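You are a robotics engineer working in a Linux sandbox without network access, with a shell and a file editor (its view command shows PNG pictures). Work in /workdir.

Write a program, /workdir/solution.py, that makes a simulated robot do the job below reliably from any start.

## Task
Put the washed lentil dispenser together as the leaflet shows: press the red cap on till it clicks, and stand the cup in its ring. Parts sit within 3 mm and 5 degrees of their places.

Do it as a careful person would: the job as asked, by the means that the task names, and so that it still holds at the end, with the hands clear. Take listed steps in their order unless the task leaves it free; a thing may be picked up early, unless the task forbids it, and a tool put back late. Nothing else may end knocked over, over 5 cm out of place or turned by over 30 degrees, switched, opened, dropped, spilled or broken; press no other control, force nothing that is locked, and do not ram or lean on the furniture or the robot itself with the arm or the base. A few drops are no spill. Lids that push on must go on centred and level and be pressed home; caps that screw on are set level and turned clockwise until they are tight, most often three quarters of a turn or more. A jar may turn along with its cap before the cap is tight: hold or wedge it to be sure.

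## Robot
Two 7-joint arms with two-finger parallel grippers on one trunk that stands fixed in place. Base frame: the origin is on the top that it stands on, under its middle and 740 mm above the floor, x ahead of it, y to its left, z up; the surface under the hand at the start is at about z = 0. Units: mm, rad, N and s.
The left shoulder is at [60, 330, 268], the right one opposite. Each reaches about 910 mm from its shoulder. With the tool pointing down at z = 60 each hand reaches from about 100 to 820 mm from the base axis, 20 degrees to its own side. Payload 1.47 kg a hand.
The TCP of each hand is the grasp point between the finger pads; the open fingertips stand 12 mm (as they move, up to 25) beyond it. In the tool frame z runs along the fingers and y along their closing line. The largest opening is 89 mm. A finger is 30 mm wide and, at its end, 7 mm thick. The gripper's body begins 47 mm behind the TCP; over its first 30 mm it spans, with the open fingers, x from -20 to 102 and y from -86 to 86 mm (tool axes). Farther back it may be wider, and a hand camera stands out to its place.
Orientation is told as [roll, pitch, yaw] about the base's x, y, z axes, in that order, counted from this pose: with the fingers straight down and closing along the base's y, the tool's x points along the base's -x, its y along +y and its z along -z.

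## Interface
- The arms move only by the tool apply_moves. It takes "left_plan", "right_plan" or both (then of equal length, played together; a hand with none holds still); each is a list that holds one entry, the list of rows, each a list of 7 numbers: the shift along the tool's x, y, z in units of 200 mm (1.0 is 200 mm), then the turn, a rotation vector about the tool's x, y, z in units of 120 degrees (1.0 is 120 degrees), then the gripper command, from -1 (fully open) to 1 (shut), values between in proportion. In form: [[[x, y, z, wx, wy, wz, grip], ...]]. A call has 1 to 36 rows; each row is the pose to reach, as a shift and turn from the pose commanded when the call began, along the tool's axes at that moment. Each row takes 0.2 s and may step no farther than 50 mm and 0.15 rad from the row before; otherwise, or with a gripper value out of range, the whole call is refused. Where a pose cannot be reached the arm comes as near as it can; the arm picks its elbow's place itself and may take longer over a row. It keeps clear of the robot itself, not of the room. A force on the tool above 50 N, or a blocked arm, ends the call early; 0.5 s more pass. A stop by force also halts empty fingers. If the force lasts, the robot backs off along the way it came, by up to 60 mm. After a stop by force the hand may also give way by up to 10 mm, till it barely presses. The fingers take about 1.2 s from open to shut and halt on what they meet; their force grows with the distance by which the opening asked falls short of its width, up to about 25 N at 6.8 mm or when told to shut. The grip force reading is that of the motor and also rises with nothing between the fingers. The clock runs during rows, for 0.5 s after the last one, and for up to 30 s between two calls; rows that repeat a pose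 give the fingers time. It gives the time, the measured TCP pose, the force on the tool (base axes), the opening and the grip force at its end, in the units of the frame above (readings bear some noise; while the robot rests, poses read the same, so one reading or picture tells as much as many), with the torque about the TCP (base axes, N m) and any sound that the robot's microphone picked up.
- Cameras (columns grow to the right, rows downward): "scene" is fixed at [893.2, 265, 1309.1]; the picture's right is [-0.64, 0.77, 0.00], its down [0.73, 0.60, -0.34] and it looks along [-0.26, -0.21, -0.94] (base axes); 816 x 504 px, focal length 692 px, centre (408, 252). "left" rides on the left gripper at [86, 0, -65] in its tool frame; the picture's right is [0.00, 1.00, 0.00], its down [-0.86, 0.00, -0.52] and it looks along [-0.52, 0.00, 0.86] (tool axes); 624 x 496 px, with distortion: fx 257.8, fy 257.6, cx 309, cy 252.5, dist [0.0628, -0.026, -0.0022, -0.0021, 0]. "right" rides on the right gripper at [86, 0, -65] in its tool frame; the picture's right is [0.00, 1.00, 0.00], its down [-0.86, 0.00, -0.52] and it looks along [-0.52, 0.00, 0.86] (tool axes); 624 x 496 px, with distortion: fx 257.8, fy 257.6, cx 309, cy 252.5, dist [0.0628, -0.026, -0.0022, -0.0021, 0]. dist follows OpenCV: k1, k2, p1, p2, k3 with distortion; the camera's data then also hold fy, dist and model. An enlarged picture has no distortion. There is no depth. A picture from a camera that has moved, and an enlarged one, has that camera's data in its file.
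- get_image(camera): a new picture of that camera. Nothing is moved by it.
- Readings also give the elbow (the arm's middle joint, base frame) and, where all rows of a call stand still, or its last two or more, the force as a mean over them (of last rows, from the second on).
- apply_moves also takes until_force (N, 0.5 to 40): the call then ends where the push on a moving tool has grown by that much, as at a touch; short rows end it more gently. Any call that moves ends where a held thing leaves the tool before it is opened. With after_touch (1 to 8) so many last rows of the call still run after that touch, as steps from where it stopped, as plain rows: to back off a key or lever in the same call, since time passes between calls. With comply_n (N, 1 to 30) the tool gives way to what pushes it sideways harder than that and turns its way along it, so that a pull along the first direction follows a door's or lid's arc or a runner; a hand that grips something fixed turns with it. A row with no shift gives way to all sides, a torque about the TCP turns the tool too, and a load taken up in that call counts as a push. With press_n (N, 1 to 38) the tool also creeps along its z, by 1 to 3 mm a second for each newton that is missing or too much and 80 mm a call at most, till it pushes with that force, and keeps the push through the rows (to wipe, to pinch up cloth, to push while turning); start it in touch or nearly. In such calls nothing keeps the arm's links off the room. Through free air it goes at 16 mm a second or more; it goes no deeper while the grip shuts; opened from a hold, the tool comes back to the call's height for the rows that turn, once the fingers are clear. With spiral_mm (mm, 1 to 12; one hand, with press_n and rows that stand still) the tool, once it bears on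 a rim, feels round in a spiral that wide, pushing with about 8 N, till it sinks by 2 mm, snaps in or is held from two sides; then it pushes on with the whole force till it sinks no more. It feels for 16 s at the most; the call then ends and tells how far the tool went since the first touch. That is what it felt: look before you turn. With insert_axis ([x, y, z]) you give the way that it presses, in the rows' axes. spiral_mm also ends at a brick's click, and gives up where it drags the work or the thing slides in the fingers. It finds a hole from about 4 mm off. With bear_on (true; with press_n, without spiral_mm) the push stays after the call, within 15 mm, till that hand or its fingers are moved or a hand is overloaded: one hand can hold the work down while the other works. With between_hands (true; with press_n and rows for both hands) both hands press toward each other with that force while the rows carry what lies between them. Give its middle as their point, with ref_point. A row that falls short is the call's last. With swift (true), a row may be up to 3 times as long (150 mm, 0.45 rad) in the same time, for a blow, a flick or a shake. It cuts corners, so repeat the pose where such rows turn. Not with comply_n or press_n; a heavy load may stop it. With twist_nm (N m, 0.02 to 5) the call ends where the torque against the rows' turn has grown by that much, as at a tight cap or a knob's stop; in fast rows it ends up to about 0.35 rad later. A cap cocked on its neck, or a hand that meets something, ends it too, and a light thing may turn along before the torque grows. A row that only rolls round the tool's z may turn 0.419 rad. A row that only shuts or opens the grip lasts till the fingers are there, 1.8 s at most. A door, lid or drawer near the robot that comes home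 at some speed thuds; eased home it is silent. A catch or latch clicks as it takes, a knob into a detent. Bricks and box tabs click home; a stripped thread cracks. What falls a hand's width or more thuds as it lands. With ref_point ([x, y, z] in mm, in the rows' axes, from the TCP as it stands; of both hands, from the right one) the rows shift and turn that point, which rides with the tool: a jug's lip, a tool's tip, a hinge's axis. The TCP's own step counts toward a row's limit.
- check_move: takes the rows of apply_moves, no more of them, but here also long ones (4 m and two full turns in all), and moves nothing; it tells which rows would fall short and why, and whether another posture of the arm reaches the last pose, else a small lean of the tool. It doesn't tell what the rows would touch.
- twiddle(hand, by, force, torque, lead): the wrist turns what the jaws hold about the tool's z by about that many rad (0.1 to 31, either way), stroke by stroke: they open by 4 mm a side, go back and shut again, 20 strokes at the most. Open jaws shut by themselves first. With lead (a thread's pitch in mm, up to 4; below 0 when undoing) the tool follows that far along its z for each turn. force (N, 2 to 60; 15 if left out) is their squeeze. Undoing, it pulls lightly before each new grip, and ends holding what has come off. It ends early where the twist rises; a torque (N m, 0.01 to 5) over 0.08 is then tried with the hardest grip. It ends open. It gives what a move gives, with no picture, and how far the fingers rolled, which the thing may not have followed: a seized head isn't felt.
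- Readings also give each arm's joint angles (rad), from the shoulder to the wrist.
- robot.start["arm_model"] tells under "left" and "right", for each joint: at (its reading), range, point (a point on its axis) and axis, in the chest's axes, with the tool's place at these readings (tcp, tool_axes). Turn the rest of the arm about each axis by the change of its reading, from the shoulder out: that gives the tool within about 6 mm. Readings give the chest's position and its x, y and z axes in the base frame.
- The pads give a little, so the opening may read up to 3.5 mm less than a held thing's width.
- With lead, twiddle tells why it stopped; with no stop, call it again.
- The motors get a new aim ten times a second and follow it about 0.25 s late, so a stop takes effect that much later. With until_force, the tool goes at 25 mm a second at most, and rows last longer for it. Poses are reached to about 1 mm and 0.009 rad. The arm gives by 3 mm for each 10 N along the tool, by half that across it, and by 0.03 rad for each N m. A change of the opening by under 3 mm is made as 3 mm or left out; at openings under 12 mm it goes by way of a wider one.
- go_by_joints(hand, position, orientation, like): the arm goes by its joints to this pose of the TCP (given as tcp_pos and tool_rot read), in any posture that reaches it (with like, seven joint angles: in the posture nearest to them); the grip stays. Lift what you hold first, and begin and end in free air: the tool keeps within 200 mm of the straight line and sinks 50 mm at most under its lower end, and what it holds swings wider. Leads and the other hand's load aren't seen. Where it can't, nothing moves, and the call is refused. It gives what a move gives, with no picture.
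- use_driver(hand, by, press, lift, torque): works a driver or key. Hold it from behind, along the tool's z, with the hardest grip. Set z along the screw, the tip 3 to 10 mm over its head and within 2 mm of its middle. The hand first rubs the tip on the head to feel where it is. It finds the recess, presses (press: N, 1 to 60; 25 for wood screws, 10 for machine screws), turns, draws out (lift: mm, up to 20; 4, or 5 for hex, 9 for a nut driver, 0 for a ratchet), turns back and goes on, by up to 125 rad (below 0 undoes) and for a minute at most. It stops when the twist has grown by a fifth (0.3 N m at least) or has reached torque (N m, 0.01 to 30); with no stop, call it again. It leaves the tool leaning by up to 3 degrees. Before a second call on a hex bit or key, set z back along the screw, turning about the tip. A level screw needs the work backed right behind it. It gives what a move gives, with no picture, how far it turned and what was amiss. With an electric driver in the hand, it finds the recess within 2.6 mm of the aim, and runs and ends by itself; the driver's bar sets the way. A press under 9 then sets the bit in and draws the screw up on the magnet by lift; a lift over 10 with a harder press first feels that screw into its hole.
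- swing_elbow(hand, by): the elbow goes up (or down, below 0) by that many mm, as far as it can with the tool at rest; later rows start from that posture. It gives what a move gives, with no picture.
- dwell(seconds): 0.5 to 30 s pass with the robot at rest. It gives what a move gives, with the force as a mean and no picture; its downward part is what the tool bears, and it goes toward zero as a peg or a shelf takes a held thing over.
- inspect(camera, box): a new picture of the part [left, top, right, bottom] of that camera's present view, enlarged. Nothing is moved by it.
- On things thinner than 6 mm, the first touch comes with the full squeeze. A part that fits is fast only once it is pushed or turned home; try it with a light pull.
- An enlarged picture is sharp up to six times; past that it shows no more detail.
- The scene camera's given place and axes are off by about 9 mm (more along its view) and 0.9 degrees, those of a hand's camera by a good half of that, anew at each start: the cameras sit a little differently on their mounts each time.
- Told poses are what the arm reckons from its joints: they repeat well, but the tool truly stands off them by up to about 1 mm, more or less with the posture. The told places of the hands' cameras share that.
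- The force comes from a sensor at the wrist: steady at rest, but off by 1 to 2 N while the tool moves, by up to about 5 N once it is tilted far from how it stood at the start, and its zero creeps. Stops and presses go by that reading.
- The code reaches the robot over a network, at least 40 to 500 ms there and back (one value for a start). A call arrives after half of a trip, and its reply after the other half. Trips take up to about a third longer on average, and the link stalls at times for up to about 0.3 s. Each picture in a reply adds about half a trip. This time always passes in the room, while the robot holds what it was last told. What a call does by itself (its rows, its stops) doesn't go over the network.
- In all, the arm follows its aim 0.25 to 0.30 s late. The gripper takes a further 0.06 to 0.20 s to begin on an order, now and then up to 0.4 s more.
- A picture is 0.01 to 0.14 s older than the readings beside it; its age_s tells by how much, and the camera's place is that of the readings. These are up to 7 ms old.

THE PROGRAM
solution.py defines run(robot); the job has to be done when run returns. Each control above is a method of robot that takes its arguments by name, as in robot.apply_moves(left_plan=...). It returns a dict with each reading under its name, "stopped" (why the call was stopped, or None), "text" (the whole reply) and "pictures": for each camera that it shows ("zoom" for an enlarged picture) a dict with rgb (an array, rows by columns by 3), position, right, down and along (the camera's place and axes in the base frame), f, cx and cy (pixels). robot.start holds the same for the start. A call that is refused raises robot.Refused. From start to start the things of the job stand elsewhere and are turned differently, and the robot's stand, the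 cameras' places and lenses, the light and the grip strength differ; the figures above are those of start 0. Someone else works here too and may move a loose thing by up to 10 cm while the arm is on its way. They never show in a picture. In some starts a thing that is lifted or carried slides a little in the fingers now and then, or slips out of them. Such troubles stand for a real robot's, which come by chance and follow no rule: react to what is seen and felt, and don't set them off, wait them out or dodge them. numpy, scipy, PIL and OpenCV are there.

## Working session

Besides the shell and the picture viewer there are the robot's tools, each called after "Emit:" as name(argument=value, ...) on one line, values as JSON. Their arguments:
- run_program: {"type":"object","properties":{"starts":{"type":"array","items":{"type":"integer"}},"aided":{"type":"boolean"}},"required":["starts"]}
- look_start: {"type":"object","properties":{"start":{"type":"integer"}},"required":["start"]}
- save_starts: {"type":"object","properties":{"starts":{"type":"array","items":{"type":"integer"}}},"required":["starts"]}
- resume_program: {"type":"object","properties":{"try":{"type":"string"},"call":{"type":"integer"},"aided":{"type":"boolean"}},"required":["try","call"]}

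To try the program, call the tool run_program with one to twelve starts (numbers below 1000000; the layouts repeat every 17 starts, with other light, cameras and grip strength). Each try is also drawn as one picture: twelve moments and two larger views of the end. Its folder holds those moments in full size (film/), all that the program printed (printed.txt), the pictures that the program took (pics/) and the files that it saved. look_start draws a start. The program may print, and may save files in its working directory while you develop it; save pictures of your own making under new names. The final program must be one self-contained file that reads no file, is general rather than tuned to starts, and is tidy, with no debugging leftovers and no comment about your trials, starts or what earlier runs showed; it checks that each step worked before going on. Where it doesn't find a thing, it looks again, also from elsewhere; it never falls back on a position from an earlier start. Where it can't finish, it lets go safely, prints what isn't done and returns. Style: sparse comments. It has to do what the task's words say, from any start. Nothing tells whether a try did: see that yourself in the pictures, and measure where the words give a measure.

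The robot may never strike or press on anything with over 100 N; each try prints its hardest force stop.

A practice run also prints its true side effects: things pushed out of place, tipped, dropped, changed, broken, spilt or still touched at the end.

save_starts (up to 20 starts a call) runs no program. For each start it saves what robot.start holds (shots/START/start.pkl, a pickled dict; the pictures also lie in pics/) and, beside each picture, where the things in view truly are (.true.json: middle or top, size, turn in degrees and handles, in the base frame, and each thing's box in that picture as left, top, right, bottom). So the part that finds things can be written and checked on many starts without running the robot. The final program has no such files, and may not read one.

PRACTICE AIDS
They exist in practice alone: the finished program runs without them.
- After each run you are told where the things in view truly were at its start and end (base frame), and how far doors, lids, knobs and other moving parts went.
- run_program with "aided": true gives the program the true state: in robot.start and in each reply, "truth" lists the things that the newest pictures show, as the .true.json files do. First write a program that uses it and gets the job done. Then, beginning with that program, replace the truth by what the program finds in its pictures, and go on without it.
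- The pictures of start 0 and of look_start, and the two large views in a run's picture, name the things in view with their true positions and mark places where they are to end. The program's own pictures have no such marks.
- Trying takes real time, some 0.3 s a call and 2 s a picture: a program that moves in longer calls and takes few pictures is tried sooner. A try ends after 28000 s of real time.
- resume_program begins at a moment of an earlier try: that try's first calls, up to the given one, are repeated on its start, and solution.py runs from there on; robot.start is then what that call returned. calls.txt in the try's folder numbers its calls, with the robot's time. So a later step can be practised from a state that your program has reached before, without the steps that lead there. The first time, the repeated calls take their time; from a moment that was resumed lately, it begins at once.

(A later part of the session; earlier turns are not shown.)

View /workdir/view/m.png

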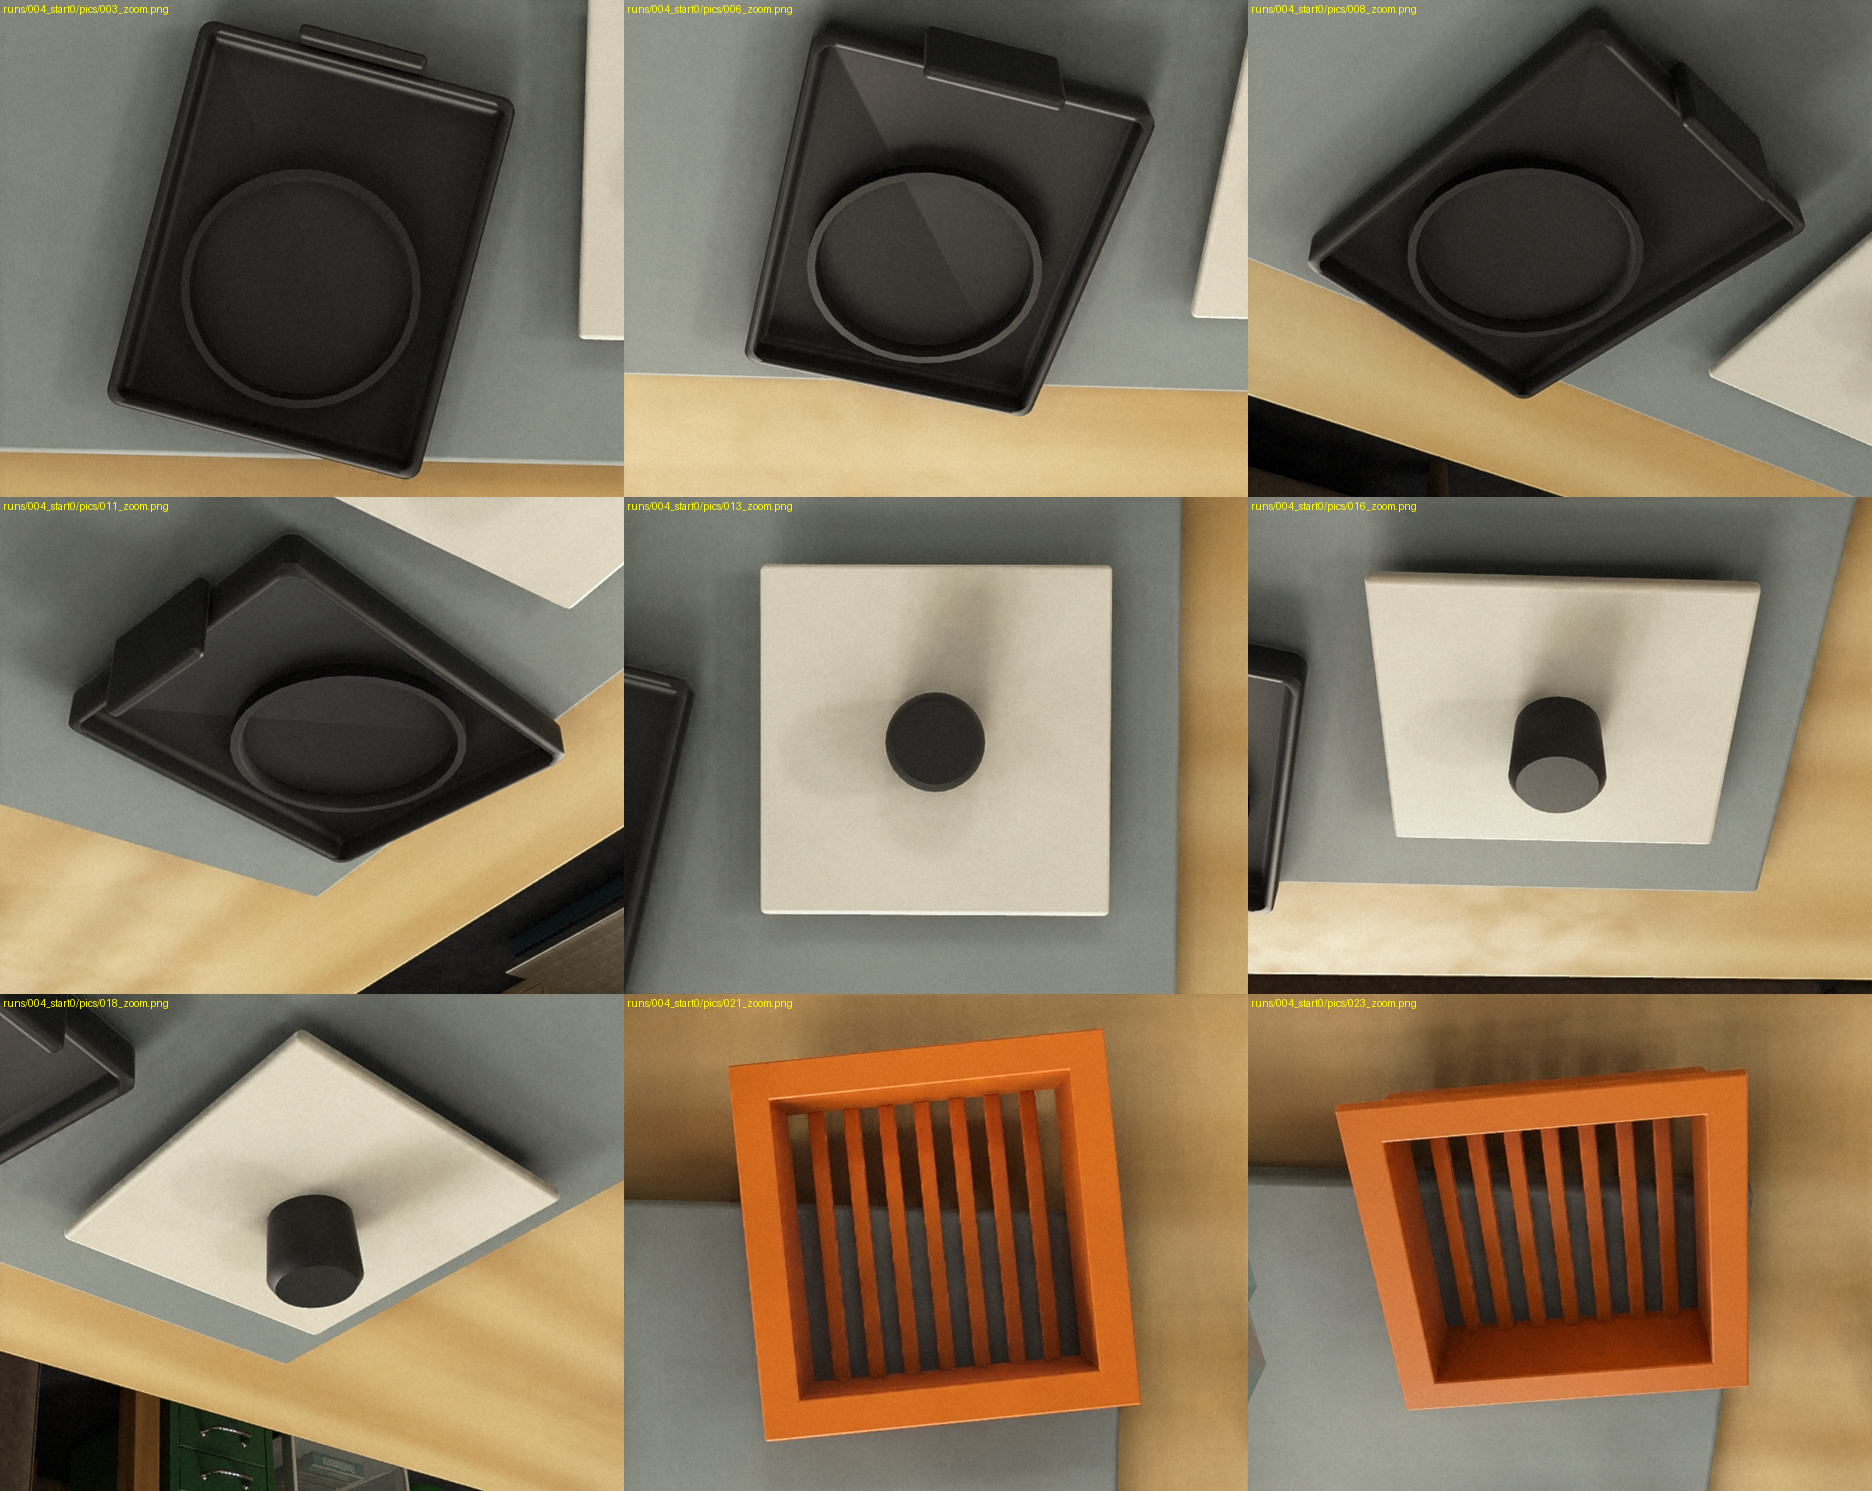

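View /workdir/view/m2.png

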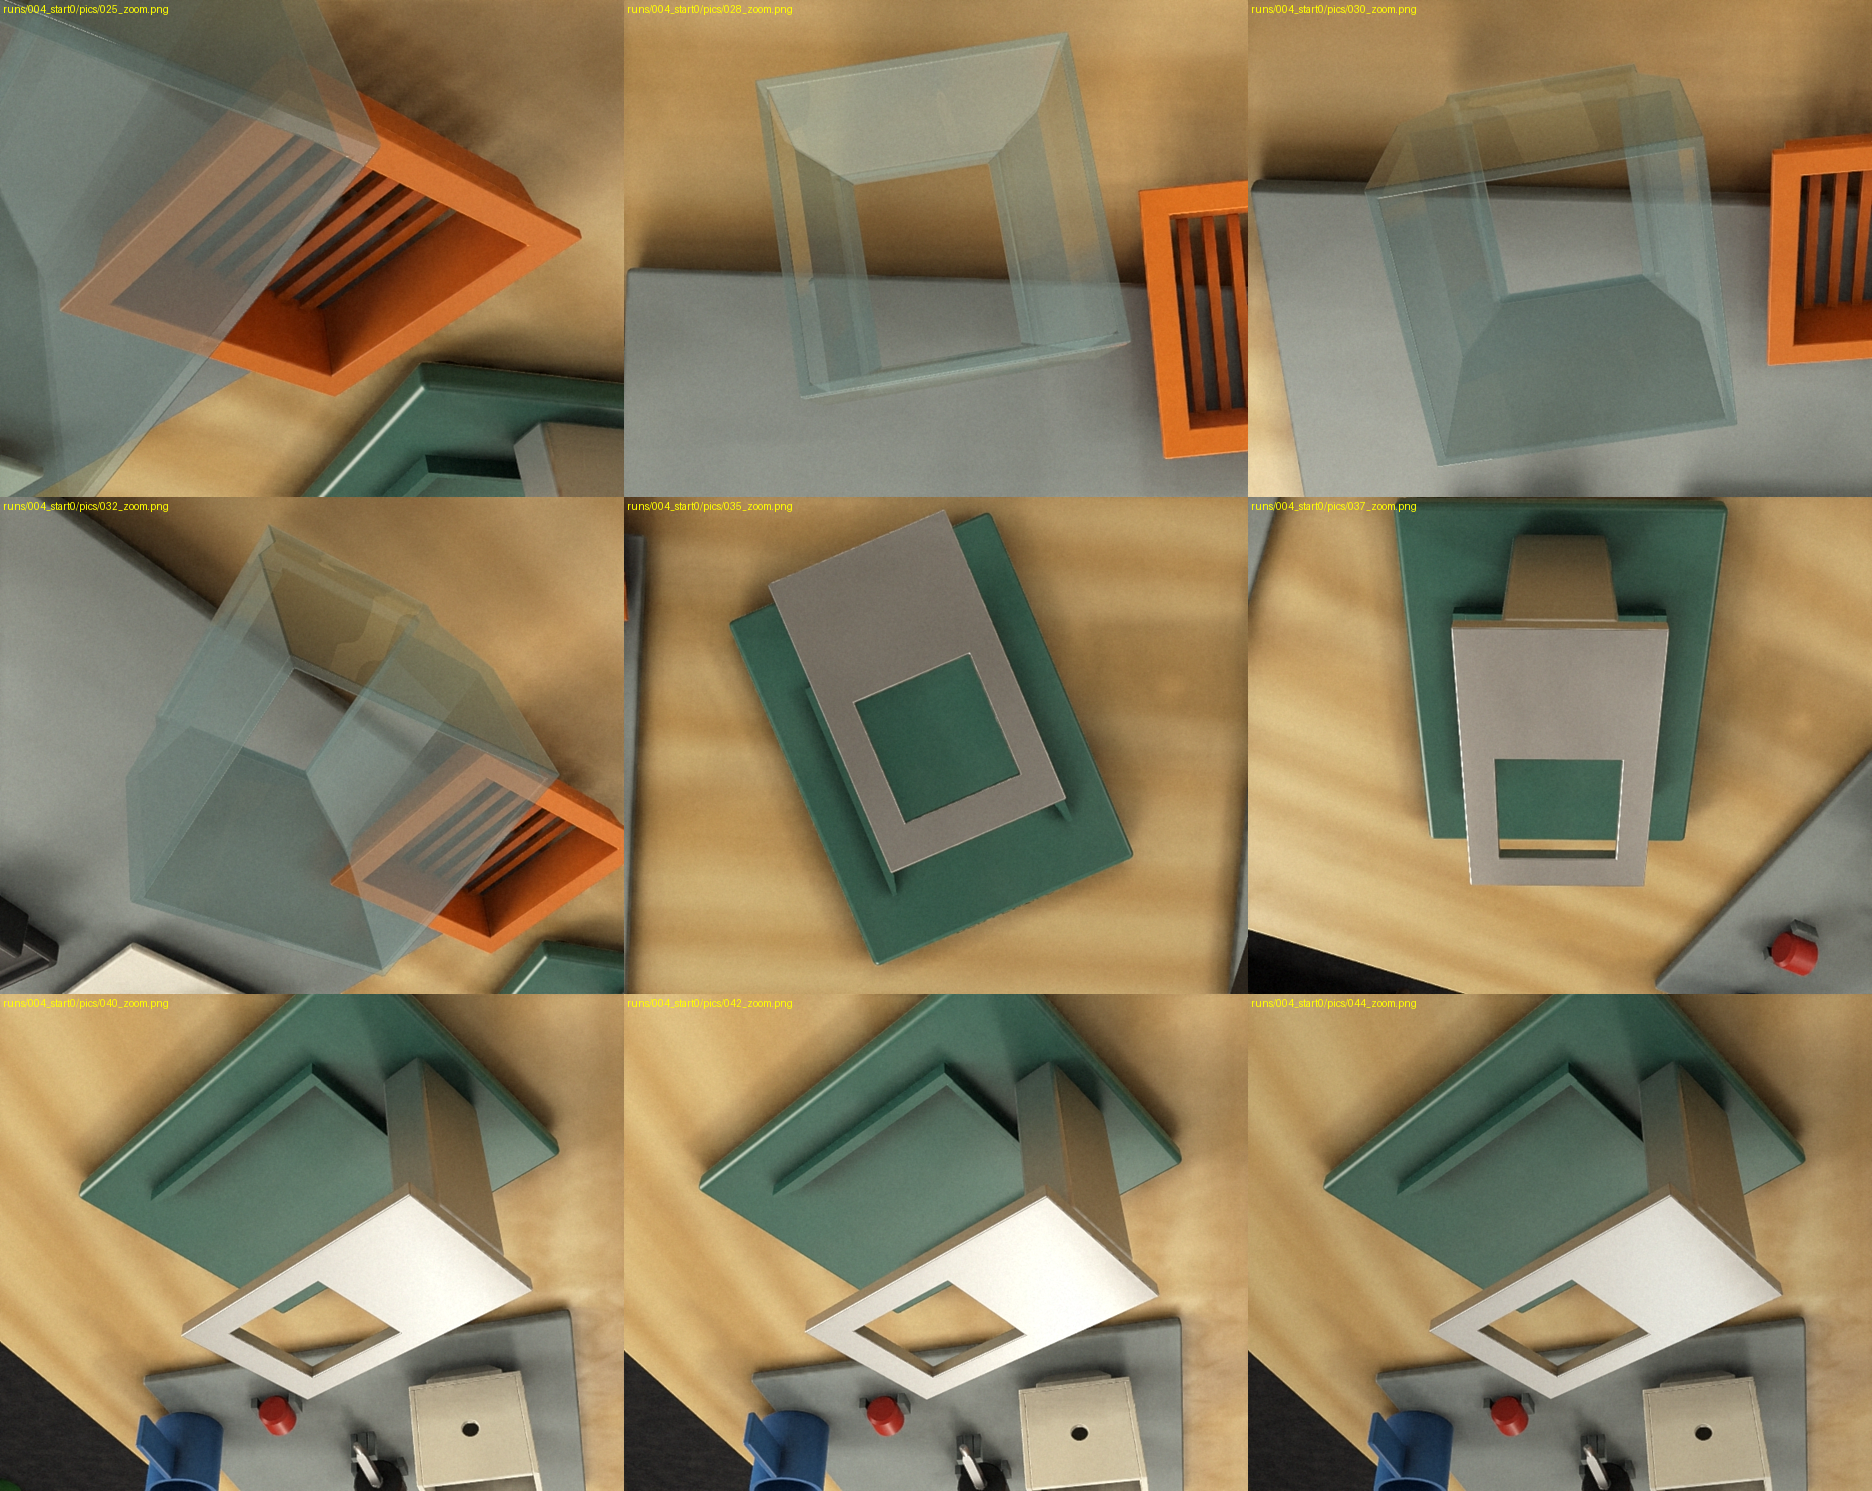

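View /workdir/view/m3.png

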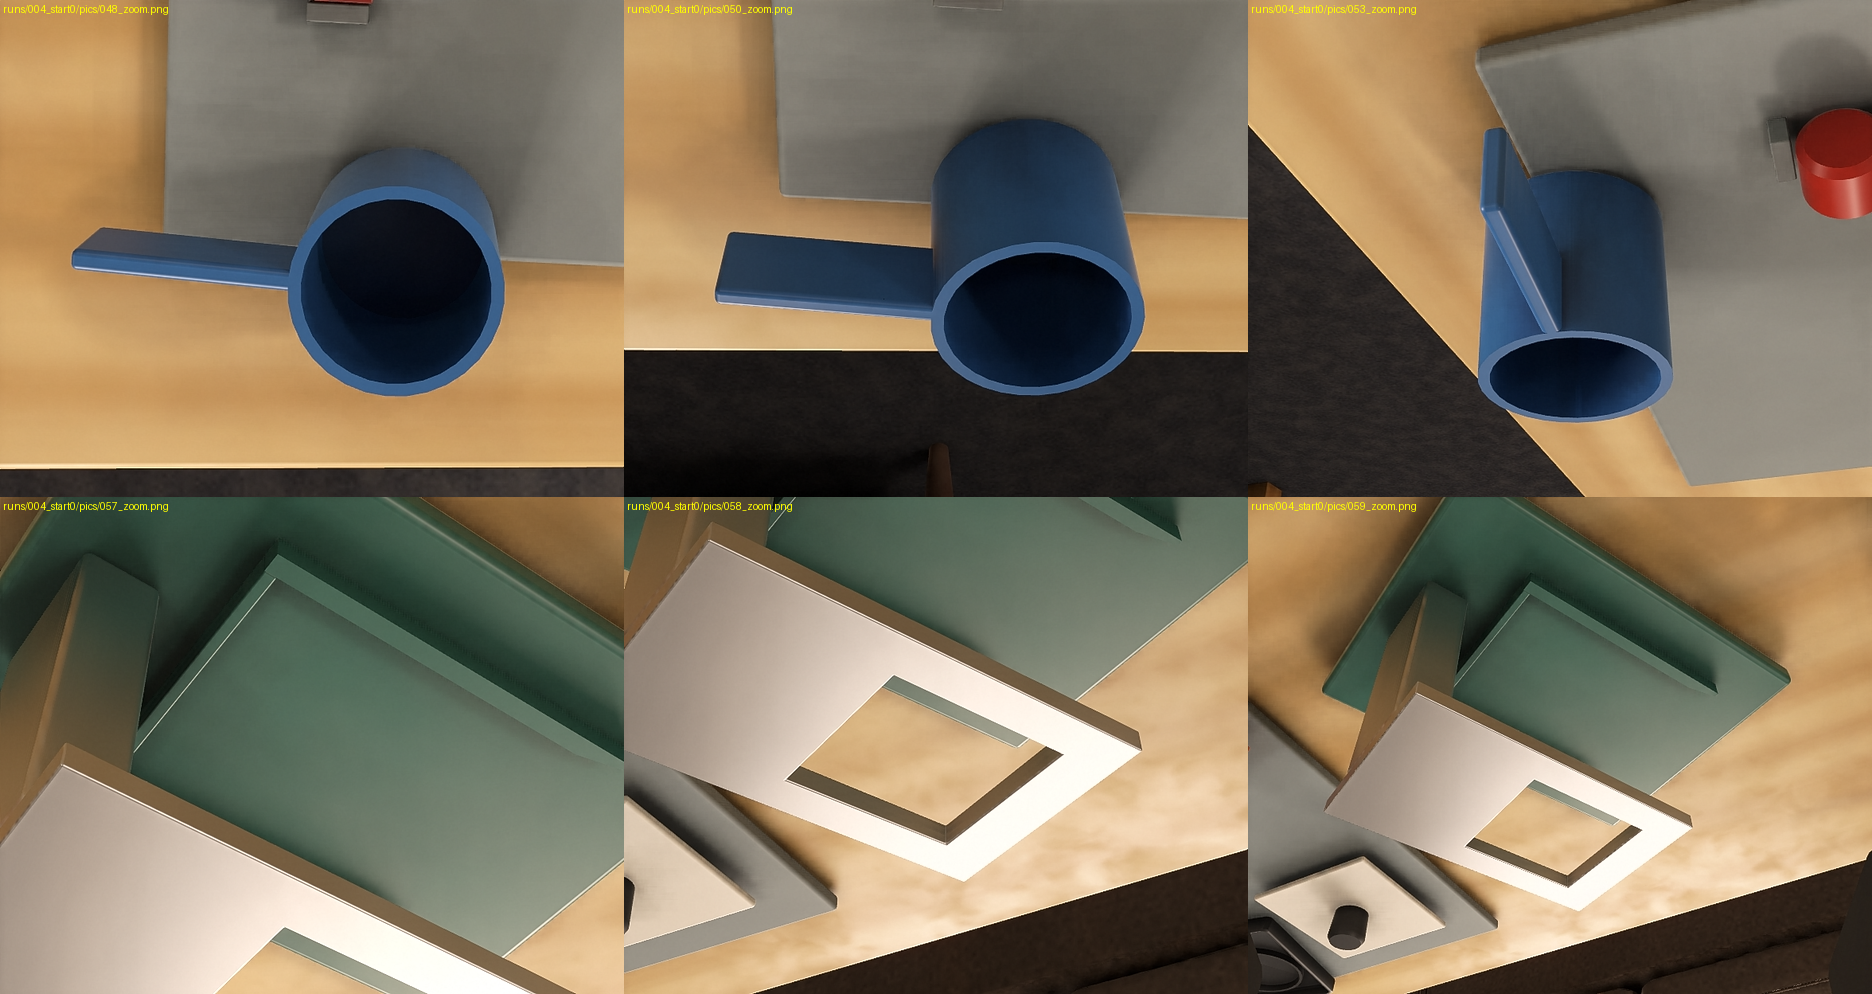

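```bash
cd /workdir; cat > dev/a_geom.py <<'E'
import itertools

import cv2
import numpy as np
from scipy.spatial import ConvexHull
from scipy.spatial.transform import Rotation

X, Y, Z = np.eye(3)
DOWN = np.diag([-1.0, 1.0, -1.0])
rad = np.radians


def unit(v):
    v = np.asarray(v, float)
    return v / (np.linalg.norm(v, axis=-1, keepdims=True) + 1e-12)


def pose(p=(0, 0, 0), R=None):
    T = np.eye(4)
    T[:3, 3] = p
    if R is not None:
        T[:3, :3] = R
    return T


def rot(w):
    return cv2.Rodrigues(np.asarray(w, float))[0]


def turn(axis, degrees):
    return pose(R=rot(unit(axis) * rad(degrees)))


def rotvec(R):
    return Rotation.from_matrix(R).as_rotvec()


def inv(T):
    return pose(-T[:3, :3].T @ T[:3, 3], T[:3, :3].T)


def apply(T, points):
    return np.asarray(points, float) @ T[:3, :3].T + T[:3, 3]


def shifted(T, by):
    return pose(by) @ T


def nudged(T, step):
    """T after a shift and a turn about its own origin, both along the base axes."""
    return pose(T[:3, 3] + step[:3], rot(step[3:]) @ T[:3, :3])


def apart(A, B):
    """Distance in mm and angle in degrees between two poses."""
    cos = (np.trace(A[:3, :3].T @ B[:3, :3]) - 1) / 2
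    return np.linalg.norm(A[:3, 3] - B[:3, 3]), np.degrees(np.arccos(np.clip(cos, -1, 1)))


def between(A, B, s):
    step = np.r_[B[:3, 3] - A[:3, 3], rotvec(B[:3, :3] @ A[:3, :3].T)]
    return nudged(A, s * step)


def heading(v):
    return np.degrees(np.arctan2(v[1], v[0]))


def tilt(T):
    return np.degrees(np.arccos(np.clip(T[2, 2], -1, 1)))
E
cat > dev/t_dims.py <<'E'
import sys,json,glob
sys.path.insert(0,'/workdir/dev')
from a_geom import *
from PIL import Image
class V:
    def __init__(s,f):
        j=json.load(open(f[:-4]+'.json'));s.name=f
        s.img=cv2.GaussianBlur(np.sqrt(np.array(Image.open(f).convert('RGB'),np.float32)/255),(0,0),0.8)
        R=np.array([j['right'],j['down'],j['along']]).T;u,_,v=np.linalg.svd(R)
        s.T0=pose(j['position'],u@v);s.f=j['f'];s.fy=j.get('fy',j['f']);s.c=np.array([j['cx'],j['cy']]);s.T=s.T0
    def proj(s,P):
        q=apply(inv(s.T),P);return q[:,:2]/q[:,2:]*[s.f,s.fy]+s.c
    def ray(s,u,v): return s.T[:3,3],unit(s.T[:3,:3]@np.array([(u-s.c[0])/s.f,(v-s.c[1])/s.fy,1]))
def tri(*obs):
    A=np.zeros((3,3));b=np.zeros(3)
    for v,x,y in obs:
        o,d=v.ray(x,y);M=np.eye(3)-np.outer(d,d);A+=M;b+=M@o
    return np.linalg.solve(A,b)
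def L(run,n): return V(f'/workdir/runs/{run}/pics/{n:03d}_zoom.png')
E
cat > dev/t_cal0.py <<'E'
from t_dims import *
from scipy.optimize import least_squares
A='003_start0';B='004_start0'
# hand-picked corners of the housing rim (left cam) and stand shelf / lid / sieve (right cam)
def bundle(obs,known):
    def f(x):
        r=[];P=x[6:].reshape(-1,3)
        for k,o in enumerate(obs):
            for v,u,w in o:
                v.T=v.T0@pose(x[:3],rot(x[3:6]/300));r+=list(v.proj(P[k:k+1])[0]-[u,w])
        for k,z in known.items(): r.append((P[k,2]-z)*5)
        return np.r_[r,x[:6]*0.1]
    x0=np.r_[np.zeros(6),np.ravel([tri(*o) for o in obs])]
    s=least_squares(f,x0,loss='soft_l1');print(np.round(s.x[:3],2),np.degrees(s.x[3:6]/300),np.sqrt(np.mean(s.fun**2)));print(np.round(s.x[6:].reshape(-1,3),1));return s.x
a={n:L(A,n) for n in(3,6,8,11,13)}
obs=[[(a[3],188,69),(a[6],178,223),(a[8],94,338),(a[11],444,278),(a[13],441,364)],
     [(a[3],452,85),(a[6],456,236),(a[8],270,206),(a[11],473,428),(a[13],463,429)],
     [(a[3],432,426),(a[6],416,474),(a[8],505,382),(a[11],182,466),(a[13],188,446)],
     [(a[3],168,410),(a[6],181,465),(a[8],330,487),(a[11],106,321),(a[13],111,382)]]
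bundle(obs,{k:89 for k in range(4)})
b={n:L(B,n) for n in(13,16,18,21,23,25,35,37,40)}
obs=[[(b[35],144,88),(b[37],204,132),(b[40],409,201)],[(b[35],320,13),(b[37],420,132),(b[40],532,296)],
[(b[35],442,301),(b[37],397,388),(b[40],307,404)],[(b[35],267,375),(b[37],223,387),(b[40],181,340)],
[(b[35],229,206),(b[37],246,262),(b[40],318,287)],[(b[35],346,156),(b[37],376,263),(b[40],401,338)],
[(b[35],396,277),(b[37],369,362),(b[40],313,382)],[(b[35],280,326),(b[37],251,361),(b[40],229,340)],
[(b[21],105,73),(b[23],88,112),(b[25],297,62)],[(b[21],479,36),(b[23],499,77),(b[25],581,237)],[(b[21],516,410),(b[23],500,391),(b[25],334,396)],[(b[21],142,447),(b[23],161,416),(b[25],60,308)],
[(b[35],253,467),(b[37],184,342),(b[40],80,201)],[(b[35],270,398),(b[40],153,207)]]
x=bundle(obs,{**{k:103 for k in range(8)},8:30,9:30,10:30,11:30})
S=inv(pose([485,-23,0])@turn(Z,115));print(np.round(apply(S,x[6:].reshape(-1,3)),1))
E
cd dev; python3 t_cal0.py
```

```text
[-0.69 -5.26 20.79] [-1.87942798  0.43522153 -0.23232325] 1.5939201966055287
[[420.1 170.8  89. ]
 [422.8 222.   89.1]
 [489.  218.8  89.1]
 [486.4 167.   88.7]]
[-1.33  5.74 -2.94] [ 0.71357168  0.08254672 -0.22305367] 2.1943501719441723
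[[ 427.2  -90.1  103.1]
 [ 396.9  -24.9  103.1]
 [ 504.4   24.   102.9]
 [ 534.2  -41.9  102.9]
 [ 470.4  -57.2  103.1]
 [ 450.5  -13.6  103. ]
 [ 495.6    6.5  103. ]
 [ 515.5  -36.7  103. ]
 [ 353.4 -265.6   29.9]
 [ 345.8 -177.6   30. ]
 [ 433.6 -168.8   29.8]
 [ 442.5 -256.4   29.6]
 [ 596.9  -49.1   11.4]
 [ 559.9  -41.5   20.3]]
[[ -36.4   80.8  103.1]
 [  35.5   80.6  103.1]
 [  34.4  -37.4  102.9]
 [ -37.9  -36.6  102.9]
 [ -24.9   27.7  103.1]
 [  23.1   27.3  103. ]
 [  22.2  -22.1  103. ]
 [ -25.3  -21.8  103. ]
 [-164.2  221.8   29.9]
 [ -81.3  191.5   30. ]
 [-110.4  108.2   29.8]
 [-193.6  137.2   29.6]
 [ -71.   -90.4   11.4]
 [ -48.4  -60.1   20.3]]
```

```bash
cd /workdir/dev; cat > t_shape.py <<'E'
from t_dims import *
class Shape:
    def __init__(s): s.P=[];s.D=[];s.r=[];s.solids=[];s.k=0
    def line(s,a,b,r=0,n=14):
        a,b=np.array(a,float),np.array(b,float)
        for t in (np.arange(n)+1)/(n+1): s.P.append(a+(b-a)*t);s.D.append(unit(b-a));s.r.append(r)
    def loop(s,c,n=14):
        for i in range(len(c)): s.line(c[i-1],c[i],n=n)
    def ring(s,c,ax,r,n=40):
        u=unit(np.cross(ax,[.3,.5,.8]));v=np.cross(ax,u)
        for a in np.arange(n)*2*np.pi/n: s.P.append(np.array(c)+r*(u*np.cos(a)+v*np.sin(a)));s.D.append(v*np.cos(a)-u*np.sin(a));s.r.append(0)
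    def solid(s,v): s.solids.append(np.unique(np.round(ConvexHull(np.array(v,float)).equations,4),axis=0))
    def cyl(s,a,b,r,solid=True,n=10):
        s.line(a,b,r,n);s.line(a,b,-r,n)
        ax=unit(np.subtract(b,a));u=unit(np.cross(ax,[.3,.5,.8]));v=np.cross(ax,u)
        if solid: s.solid([np.array(c)+r*(u*np.cos(t)+v*np.sin(t)) for c in(a,b) for t in np.arange(20)*np.pi/10])
    def prism(s,A,B,top=True,bot=True,side=True,solid=True,n=14):
        if top:s.loop(B,n)
        if bot:s.loop(A,n)
        if side:
            for a,b in zip(A,B): s.line(a,b,n=max(3,n//2))
        if solid: s.solid(list(A)+list(B))
    def box(s,x0,x1,y0,y1,z0,z1,**k): s.prism(rect(x0,x1,y0,y1,z0),rect(x0,x1,y0,y1,z1),**k)
    def hide(s,*a): s.box(*a,top=False,bot=False,side=False)
    def walls(s,a,b,c,d,z0,z1):
        s.hide(-a,-c,-b,b,z0,z1);s.hide(c,a,-b,b,z0,z1);s.hide(-a,a,-b,-d,z0,z1);s.hide(-a,a,d,b,z0,z1)
    def at(s,eye):
        P,D,r=np.array(s.P),np.array(s.D),np.array(s.r)[:,None]
        v=eye-P;v=v-D*(v*D).sum(1,keepdims=True);d=np.linalg.norm(v,axis=1,keepdims=True);v/=d
        k=np.abs(r)/d
        return P+r*np.cross(D,v)*np.sqrt(1-k*k)+np.abs(r)*k*v,D
    def vis(s,P,eye):
        ok=np.ones(len(P),bool)
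        for e in s.solids:
            a=P@e[:,:3].T+e[:,3]+0.25;b=(eye-P)@e[:,:3].T
            t=-a/np.where(np.abs(b)<1e-9,1e-9,b)
            lo=np.where(b<0,t,0).max(1);hi=np.where(b>=0,t,1).min(1)
            ok&=~(np.maximum(lo,0)<hi)
        return ok
def rect(x0,x1,y0,y1,z): return [(x0,y0,z),(x1,y0,z),(x1,y1,z),(x0,y1,z)]
def sq(a,b,z): return rect(-a,a,-b,b,z)
def measure(v,P,D,K):
    uv=v.proj(P);t=unit(v.proj(P+D*0.1)-uv);n=t[:,::-1]*[1,-1]
    o=np.arange(-K-1,K+1.1,0.5)
    G=0
    for w in(-4,-2,0,2,4):
        m=(uv[:,None]+n[:,None]*o[None,:,None]+t[:,None]*w).astype(np.float32)
        G=G+cv2.remap(v.img,m[...,0],m[...,1],cv2.INTER_LINEAR,borderMode=cv2.BORDER_REPLICATE)/5
    g=np.linalg.norm(G[:,2:]-G[:,:-2],axis=2);o=o[1:-1]
    pk=(g[:,1:-1]>=g[:,2:])&(g[:,1:-1]>g[:,:-2]);sc=pk*g[:,1:-1]/(g[:,1:-1]+0.05)*np.exp(-(o[1:-1]/K)**2)
    i=sc.argmax(1)+1;r=np.arange(len(P));a,b,c=g[r,i-1],g[r,i],g[r,i+1]
    off=o[i]+0.25*(a-c)/np.minimum(a-2*b+c,-1e-9)
    h,w=v.img.shape[:2]
    ok=(sc.max(1)>0)&(b>0.008)&(uv[:,0]>3)&(uv[:,1]>3)&(uv[:,0]<w-3)&(uv[:,1]<h-3)
    return uv+n*np.clip(off,-K-1,K+1)[:,None],n,ok*np.sqrt(b/(b+0.03))
def fitall(parts,cam0,Ks=(10,8,6,4,3,3,2,2),freecam=True,free=True):
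    """parts: dicts with build, par, fixed, T, views"""
    cam=np.array(cam0,float)
    def setcam(c,views):
        for v in views: v.T=v.T0@pose(c[:3],rot(rad(c[3:])))@pose(getattr(v,'d',np.zeros(3)))
    for it,K in enumerate(Ks):
        N=6+sum(6+len(p['par']) for p in parts);H=np.eye(N)*1e-3;g=np.zeros(N);i0=6
        for p in parts:
            setcam(cam,p['views']);keys=list(p['par']);S=p['build'](**p['par']);M=[]
            for v in p['views']:
                eye=apply(inv(p['T']),v.T[:3,3]);P,D=S.at(eye);q,n,w=measure(v,apply(p['T'],P),D@p['T'][:3,:3].T,K);M.append((q,n,w*S.vis(P,eye)))
            def res(S,T,c):
                setcam(c,p['views'])
                return np.concatenate([((v.proj(apply(T,S.at(apply(inv(T),v.T[:3,3]))[0]))-q)*n).sum(1) for v,(q,n,w) in zip(p['views'],M)])
            r=res(S,p['T'],cam);w=np.concatenate([m[2] for m in M])**2/(1+(r/(K/3))**2)
            J=np.zeros((len(r),N));e=0.01
            for k in range(6):
                d=np.eye(6)[k]*e
                if freecam and it>1: J[:,k]=(res(S,p['T'],cam+d)-r)/e
                if k not in p.get('lock',()): J[:,i0+k]=(res(S,nudged(p['T'],d*[1,1,1,.02,.02,.02]),cam)-r)/e
            for k,n in enumerate(keys):
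                if free and it>1 and n not in p.get('fixed',()): J[:,i0+6+k]=(res(p['build'](**{**p['par'],n:p['par'][n]+e}),p['T'],cam)-r)/e;H[i0+6+k,i0+6+k]+=1
            H+=J.T@(J*w[:,None]);g+=J.T@(w*r);p['i0']=i0;i0+=6+len(keys);p['rms']=np.sqrt((w*r*r).sum()/w.sum())
        x=-np.linalg.solve(H,g);cam+=x[:6]
        for p in parts:
            i=p['i0'];p['T']=nudged(p['T'],x[i:i+6]*[1,1,1,.02,.02,.02])
            for k,n in enumerate(p['par']): p['par'][n]+=x[i+6+k]
    for p in parts:
        setcam(cam,p['views']);T=p['T']
        print(p['build'].__name__,'rms %.2f'%p['rms'],np.round(T[:3,3],1),'yaw %.1f tilt %.1f'%(heading(T[:3,0]),tilt(T)),{k:round(float(v),1) for k,v in p['par'].items()})
    print('cam',np.round(cam,2).tolist());return cam
def draw(parts,out,cols=3,scale=1):
    ims=[]
    for p in parts:
        S=p['build'](**p['par'])
        for v in p['views']:
            im=cv2.imread(v.name);eye=apply(inv(p['T']),v.T[:3,3]);P,D=S.at(eye);ok=S.vis(P,eye)
            for u in v.proj(apply(p['T'],P[ok])): cv2.circle(im,tuple(int(q) for q in u*8),8,(255,0,255),-1,cv2.LINE_AA,3)
            ims.append(cv2.resize(im,None,fx=scale,fy=scale,interpolation=cv2.INTER_AREA))
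    while len(ims)%cols: ims.append(ims[0]*0)
    cv2.imwrite(out,np.vstack([np.hstack(ims[i:i+cols]) for i in range(0,len(ims),cols)]))
def stand(bx,by,zb,sx,s0,s1,zs,ts,hx,h0,h1,cx,c0,c1,ri,ro,r0,r1,zr,rt,rc):
    s=Shape();s.box(-bx,bx,-by,by,0,zb,side=False)
    s.box(-sx,sx,s0,s1,zs-ts,zs,solid=False);s.box(-hx,hx,h0,h1,zs-ts,zs,solid=False)
    for b in((-sx,-hx,s0,s1),(hx,sx,s0,s1),(-sx,sx,s0,h0),(-sx,sx,h1,s1)): s.hide(*b,zs-ts,zs)
    s.box(-cx,cx,c0,c1,zb,zs-ts,top=False)
    for k in(-1,1):
        c=[(k*ro,r0),(k*ro,r1+rt),(k*ri,r1+rt),(k*ri,r0+rc)]
        s.solid([(*q,z) for q in c for z in(zb,zr)])
        for z in(zb,zr):
            s.line((*c[0],z),(*c[1],z));s.line((*c[0],z),(*c[3],z),n=5);s.line((k*ri,r1,z),(*c[3],z))
    for z in(zb,zr): s.line((-ro,r1+rt,z),(ro,r1+rt,z));s.line((-ri,r1,z),(ri,r1,z))
    s.hide(-ro,ro,r1,r1+rt,zb,zr)
    return s
def housing(a,b,w,z0,h,zh,rh,sa,sb,sz,sc):
    s=Shape();s.box(-a,a,-b,b,z0,h,solid=False);s.loop(sq(a-w,b-w,h));s.walls(a,b,a-w,b-w,z0,h)
    for k in(-1,1): s.ring((k*a,0,zh),X,rh,16)
    s.prism(sq(sa,sb,sz),sq(sa,sb,z0),top=False);s.prism(sq(sa-sc,sb-sc,0),sq(sa,sb,sz),top=False)
    return s
def wheel(R,w,t,r,l,q):
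    s=Shape();s.cyl((-l,0,0),(l,0,0),r)
    for k in(-1,1):
        s.ring((k*l,0,0),X,r,20);s.loop([(k*l,-q,-q),(k*l,q,-q),(k*l,q,q),(k*l,-q,q)],4)
        s.box(-w,w,-t,t,min(k*r,k*R),max(k*r,k*R),top=k>0,bot=k<0,n=8);s.box(-w,w,min(k*r,k*R),max(k*r,k*R),-t,t,n=8)
    return s
def axle(R,k1,ch,cr,cl,q,x1,x2,pr,x3):
    s=Shape();s.cyl((ch,0,0),(k1-ch,0,0),R)
    s.ring((0,0,0),X,R-ch);s.ring((k1,0,0),X,R-ch);s.ring((ch,0,0),X,R);s.ring((k1-ch,0,0),X,R)
    s.solid([(x,(R-ch)*np.cos(t),(R-ch)*np.sin(t)) for x in(0,k1) for t in np.arange(20)*np.pi/10])
    s.cyl((-cl,0,0),(0,0,0),cr,n=3);s.ring((-cl,0,0),X,cr,12)
    f=lambda x,q:[(x,-q,-q),(x,q,-q),(x,q,q),(x,-q,q)]
    s.prism(f(-cl,q),f(x1,q),bot=False,top=False,n=30);s.loop(f(x1,q),4);s.loop(f(x2,pr),3);s.cyl((x2,0,0),(x3+2,0,0),pr);s.ring((x3,0,0),X,pr-1,10)
    return s
def cap(R,l,ch,rh):
    s=Shape();s.cyl((-l+ch,0,0),(0,0,0),R);s.ring((0,0,0),X,R);s.ring((0,0,0),X,rh,20);s.ring((-l+ch,0,0),X,R);s.ring((-l,0,0),X,R-ch)
    s.solid([(x,(R-ch)*np.cos(t),(R-ch)*np.sin(t)) for x in(0,-l) for t in np.arange(20)*np.pi/10]);return s
def tray(a,y0,y1,h,yr,ro,ri,zr,tx,t0,t1,tz,tb):
    s=Shape();s.box(-a,a,y0,y1,0,h,solid=False,side=False)
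    s.hide(-a,-a+2,y0,y1,0,h);s.hide(a-2,a,y0,y1,0,h);s.hide(-a,a,y0,y0+2,0,h);s.hide(-a,a,y1-2,y1,0,h);s.hide(-a,a,y0,y1,0,2)
    s.ring((0,yr,zr),Z,ro);s.ring((0,yr,zr),Z,ri);s.box(-tx,tx,t0,t1,tb,tz,n=8);return s
def lid(a,z0,z1,r,h,ch):
    s=Shape();s.box(-a,a,-a,a,z0,z1,side=False);s.cyl((0,0,z1),(0,0,h-ch),r);s.ring((0,0,z1),Z,r);s.ring((0,0,h-ch),Z,r);s.ring((0,0,h),Z,r-ch);return s
def sieve(a,t,h,i,o):
    s=Shape();s.box(-a,a,-a,a,h-t,h,solid=False,side=False);s.loop(sq(i,i,h));s.walls(a,a,i,i,h-t,h);s.walls(o,o,i,i,0,h);s.box(-o,o,-o,o,0,h-t,top=False,solid=False);return s
def cup(R,ri,h,L,t,z0,z1):
    s=Shape();s.cyl((0,0,0),(0,0,h),R);s.ring((0,0,h),Z,R);s.ring((0,0,h),Z,ri);s.ring((0,0,0),Z,R);s.box(-t,t,-L,-R,z0,z1);return s
def hopper(a,w,h,z2,z1,na,nb,ia,ib):
    s=Shape();s.loop(sq(a,a,h));s.loop(sq(a-w,a-w,h));s.prism(sq(a,a,z2),sq(a,a,h),top=False,solid=False)
    s.prism(sq(na,nb,z1),sq(a,a,z2),top=False,solid=False);s.loop(sq(ia,ib,0));return s
E
cat > t_fit1.py <<'E'
from t_shape import *
A='003_start0';B='004_start0'
P=lambda b,T,run,ns,fixed=(),lock=(),**par:dict(build=b,T=T,views=[L(run,n) for n in ns],par={k:float(v) for k,v in par.items()},fixed=fixed,lock=lock)
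right=[P(stand,pose([485.5,-24,0])@turn(Z,115),B,(35,37,40),('by',),bx=70,by=92.5,zb=12,sx=36,s0=-37,s1=81,zs=103,ts=6,hx=24,h0=-22,h1=27,cx=18,c0=54,c1=76,ri=42,ro=47,r0=-60,r1=41,zr=19,rt=4,rc=12),
P(lid,pose([586,-238,9])@turn(Z,89),B,(13,16,18),('h',),a=45,z0=6,z1=10,r=12,h=30,ch=2),
P(sieve,pose([394,-217,9])@turn(Z,-85),B,(21,23,25),('h',),a=44,t=3,h=21,i=35.5,o=38),
P(tray,pose([606,-352,9])@turn(Z,-104),B,(3,6,8,11),('y1','tz'),a=41,y0=-48,y1=52,h=10,yr=10,ro=31,ri=28.5,zr=8,tx=17,t0=-52,t1=-48.5,tz=22,tb=2)]
c=fitall(right,[-1.3,5.7,-2.9,.71,.08,-.22],Ks=(14,12,10,8,6,5,4,3,3,2,2));draw(right,'../view/m.png',4,.8)
E
python3 t_fit1.py
```

```text
/workdir/dev/t_shape.py:31: RuntimeWarning: invalid value encountered in sqrt
  return P+r*np.cross(D,v)*np.sqrt(1-k*k)+np.abs(r)*k*v,D
Traceback (most recent call last):
  File "/workdir/dev/t_fit1.py", line 8, in <module>
    c=fitall(right,[-1.3,5.7,-2.9,.71,.08,-.22],Ks=(14,12,10,8,6,5,4,3,3,2,2));draw(right,'../view/m.png',4,.8)
  File "/workdir/dev/t_shape.py", line 64, in fitall
    setcam(cam,p['views']);keys=list(p['par']);S=p['build'](**p['par']);M=[]
                                                 ~~~~~~~~~~^^^^^^^^^^^^
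  File "/workdir/dev/t_shape.py", line 98, in stand
    s=Shape();s.box(-bx,bx,-by,by,0,zb,side=False)
              ~~~~~^^^^^^^^^^^^^^^^^^^^^^^^^^^^^^^
  File "/workdir/dev/t_shape.py", line 23, in box
    def box(s,x0,x1,y0,y1,z0,z1,**k): s.prism(rect(x0,x1,y0,y1,z0),rect(x0,x1,y0,y1,z1),**k)
                                      ~~~~~~~^^^^^^^^^^^^^^^^^^^^^^^^^^^^^^^^^^^^^^^^^^^^^^^
  File "/workdir/dev/t_shape.py", line 22, in prism
    if solid: s.solid(list(A)+list(B))
              ~~~~~~~^^^^^^^^^^^^^^^^^
  File "/workdir/dev/t_shape.py", line 12, in solid
    def solid(s,v): s.solids.append(np.unique(np.round(ConvexHull(np.array(v,float)).equations,4),axis=0))
                                                       ~~~~~~~~~~^^^^^^^^^^^^^^^^^^^
  File "scipy/spatial/_qhull.pyx", line 2492, in scipy.spatial._qhull.ConvexHull.__init__
  File "scipy/spatial/_qhull.pyx", line 284, in scipy.spatial._qhull._Qhull.__init__
ValueError: Points cannot contain NaN
```

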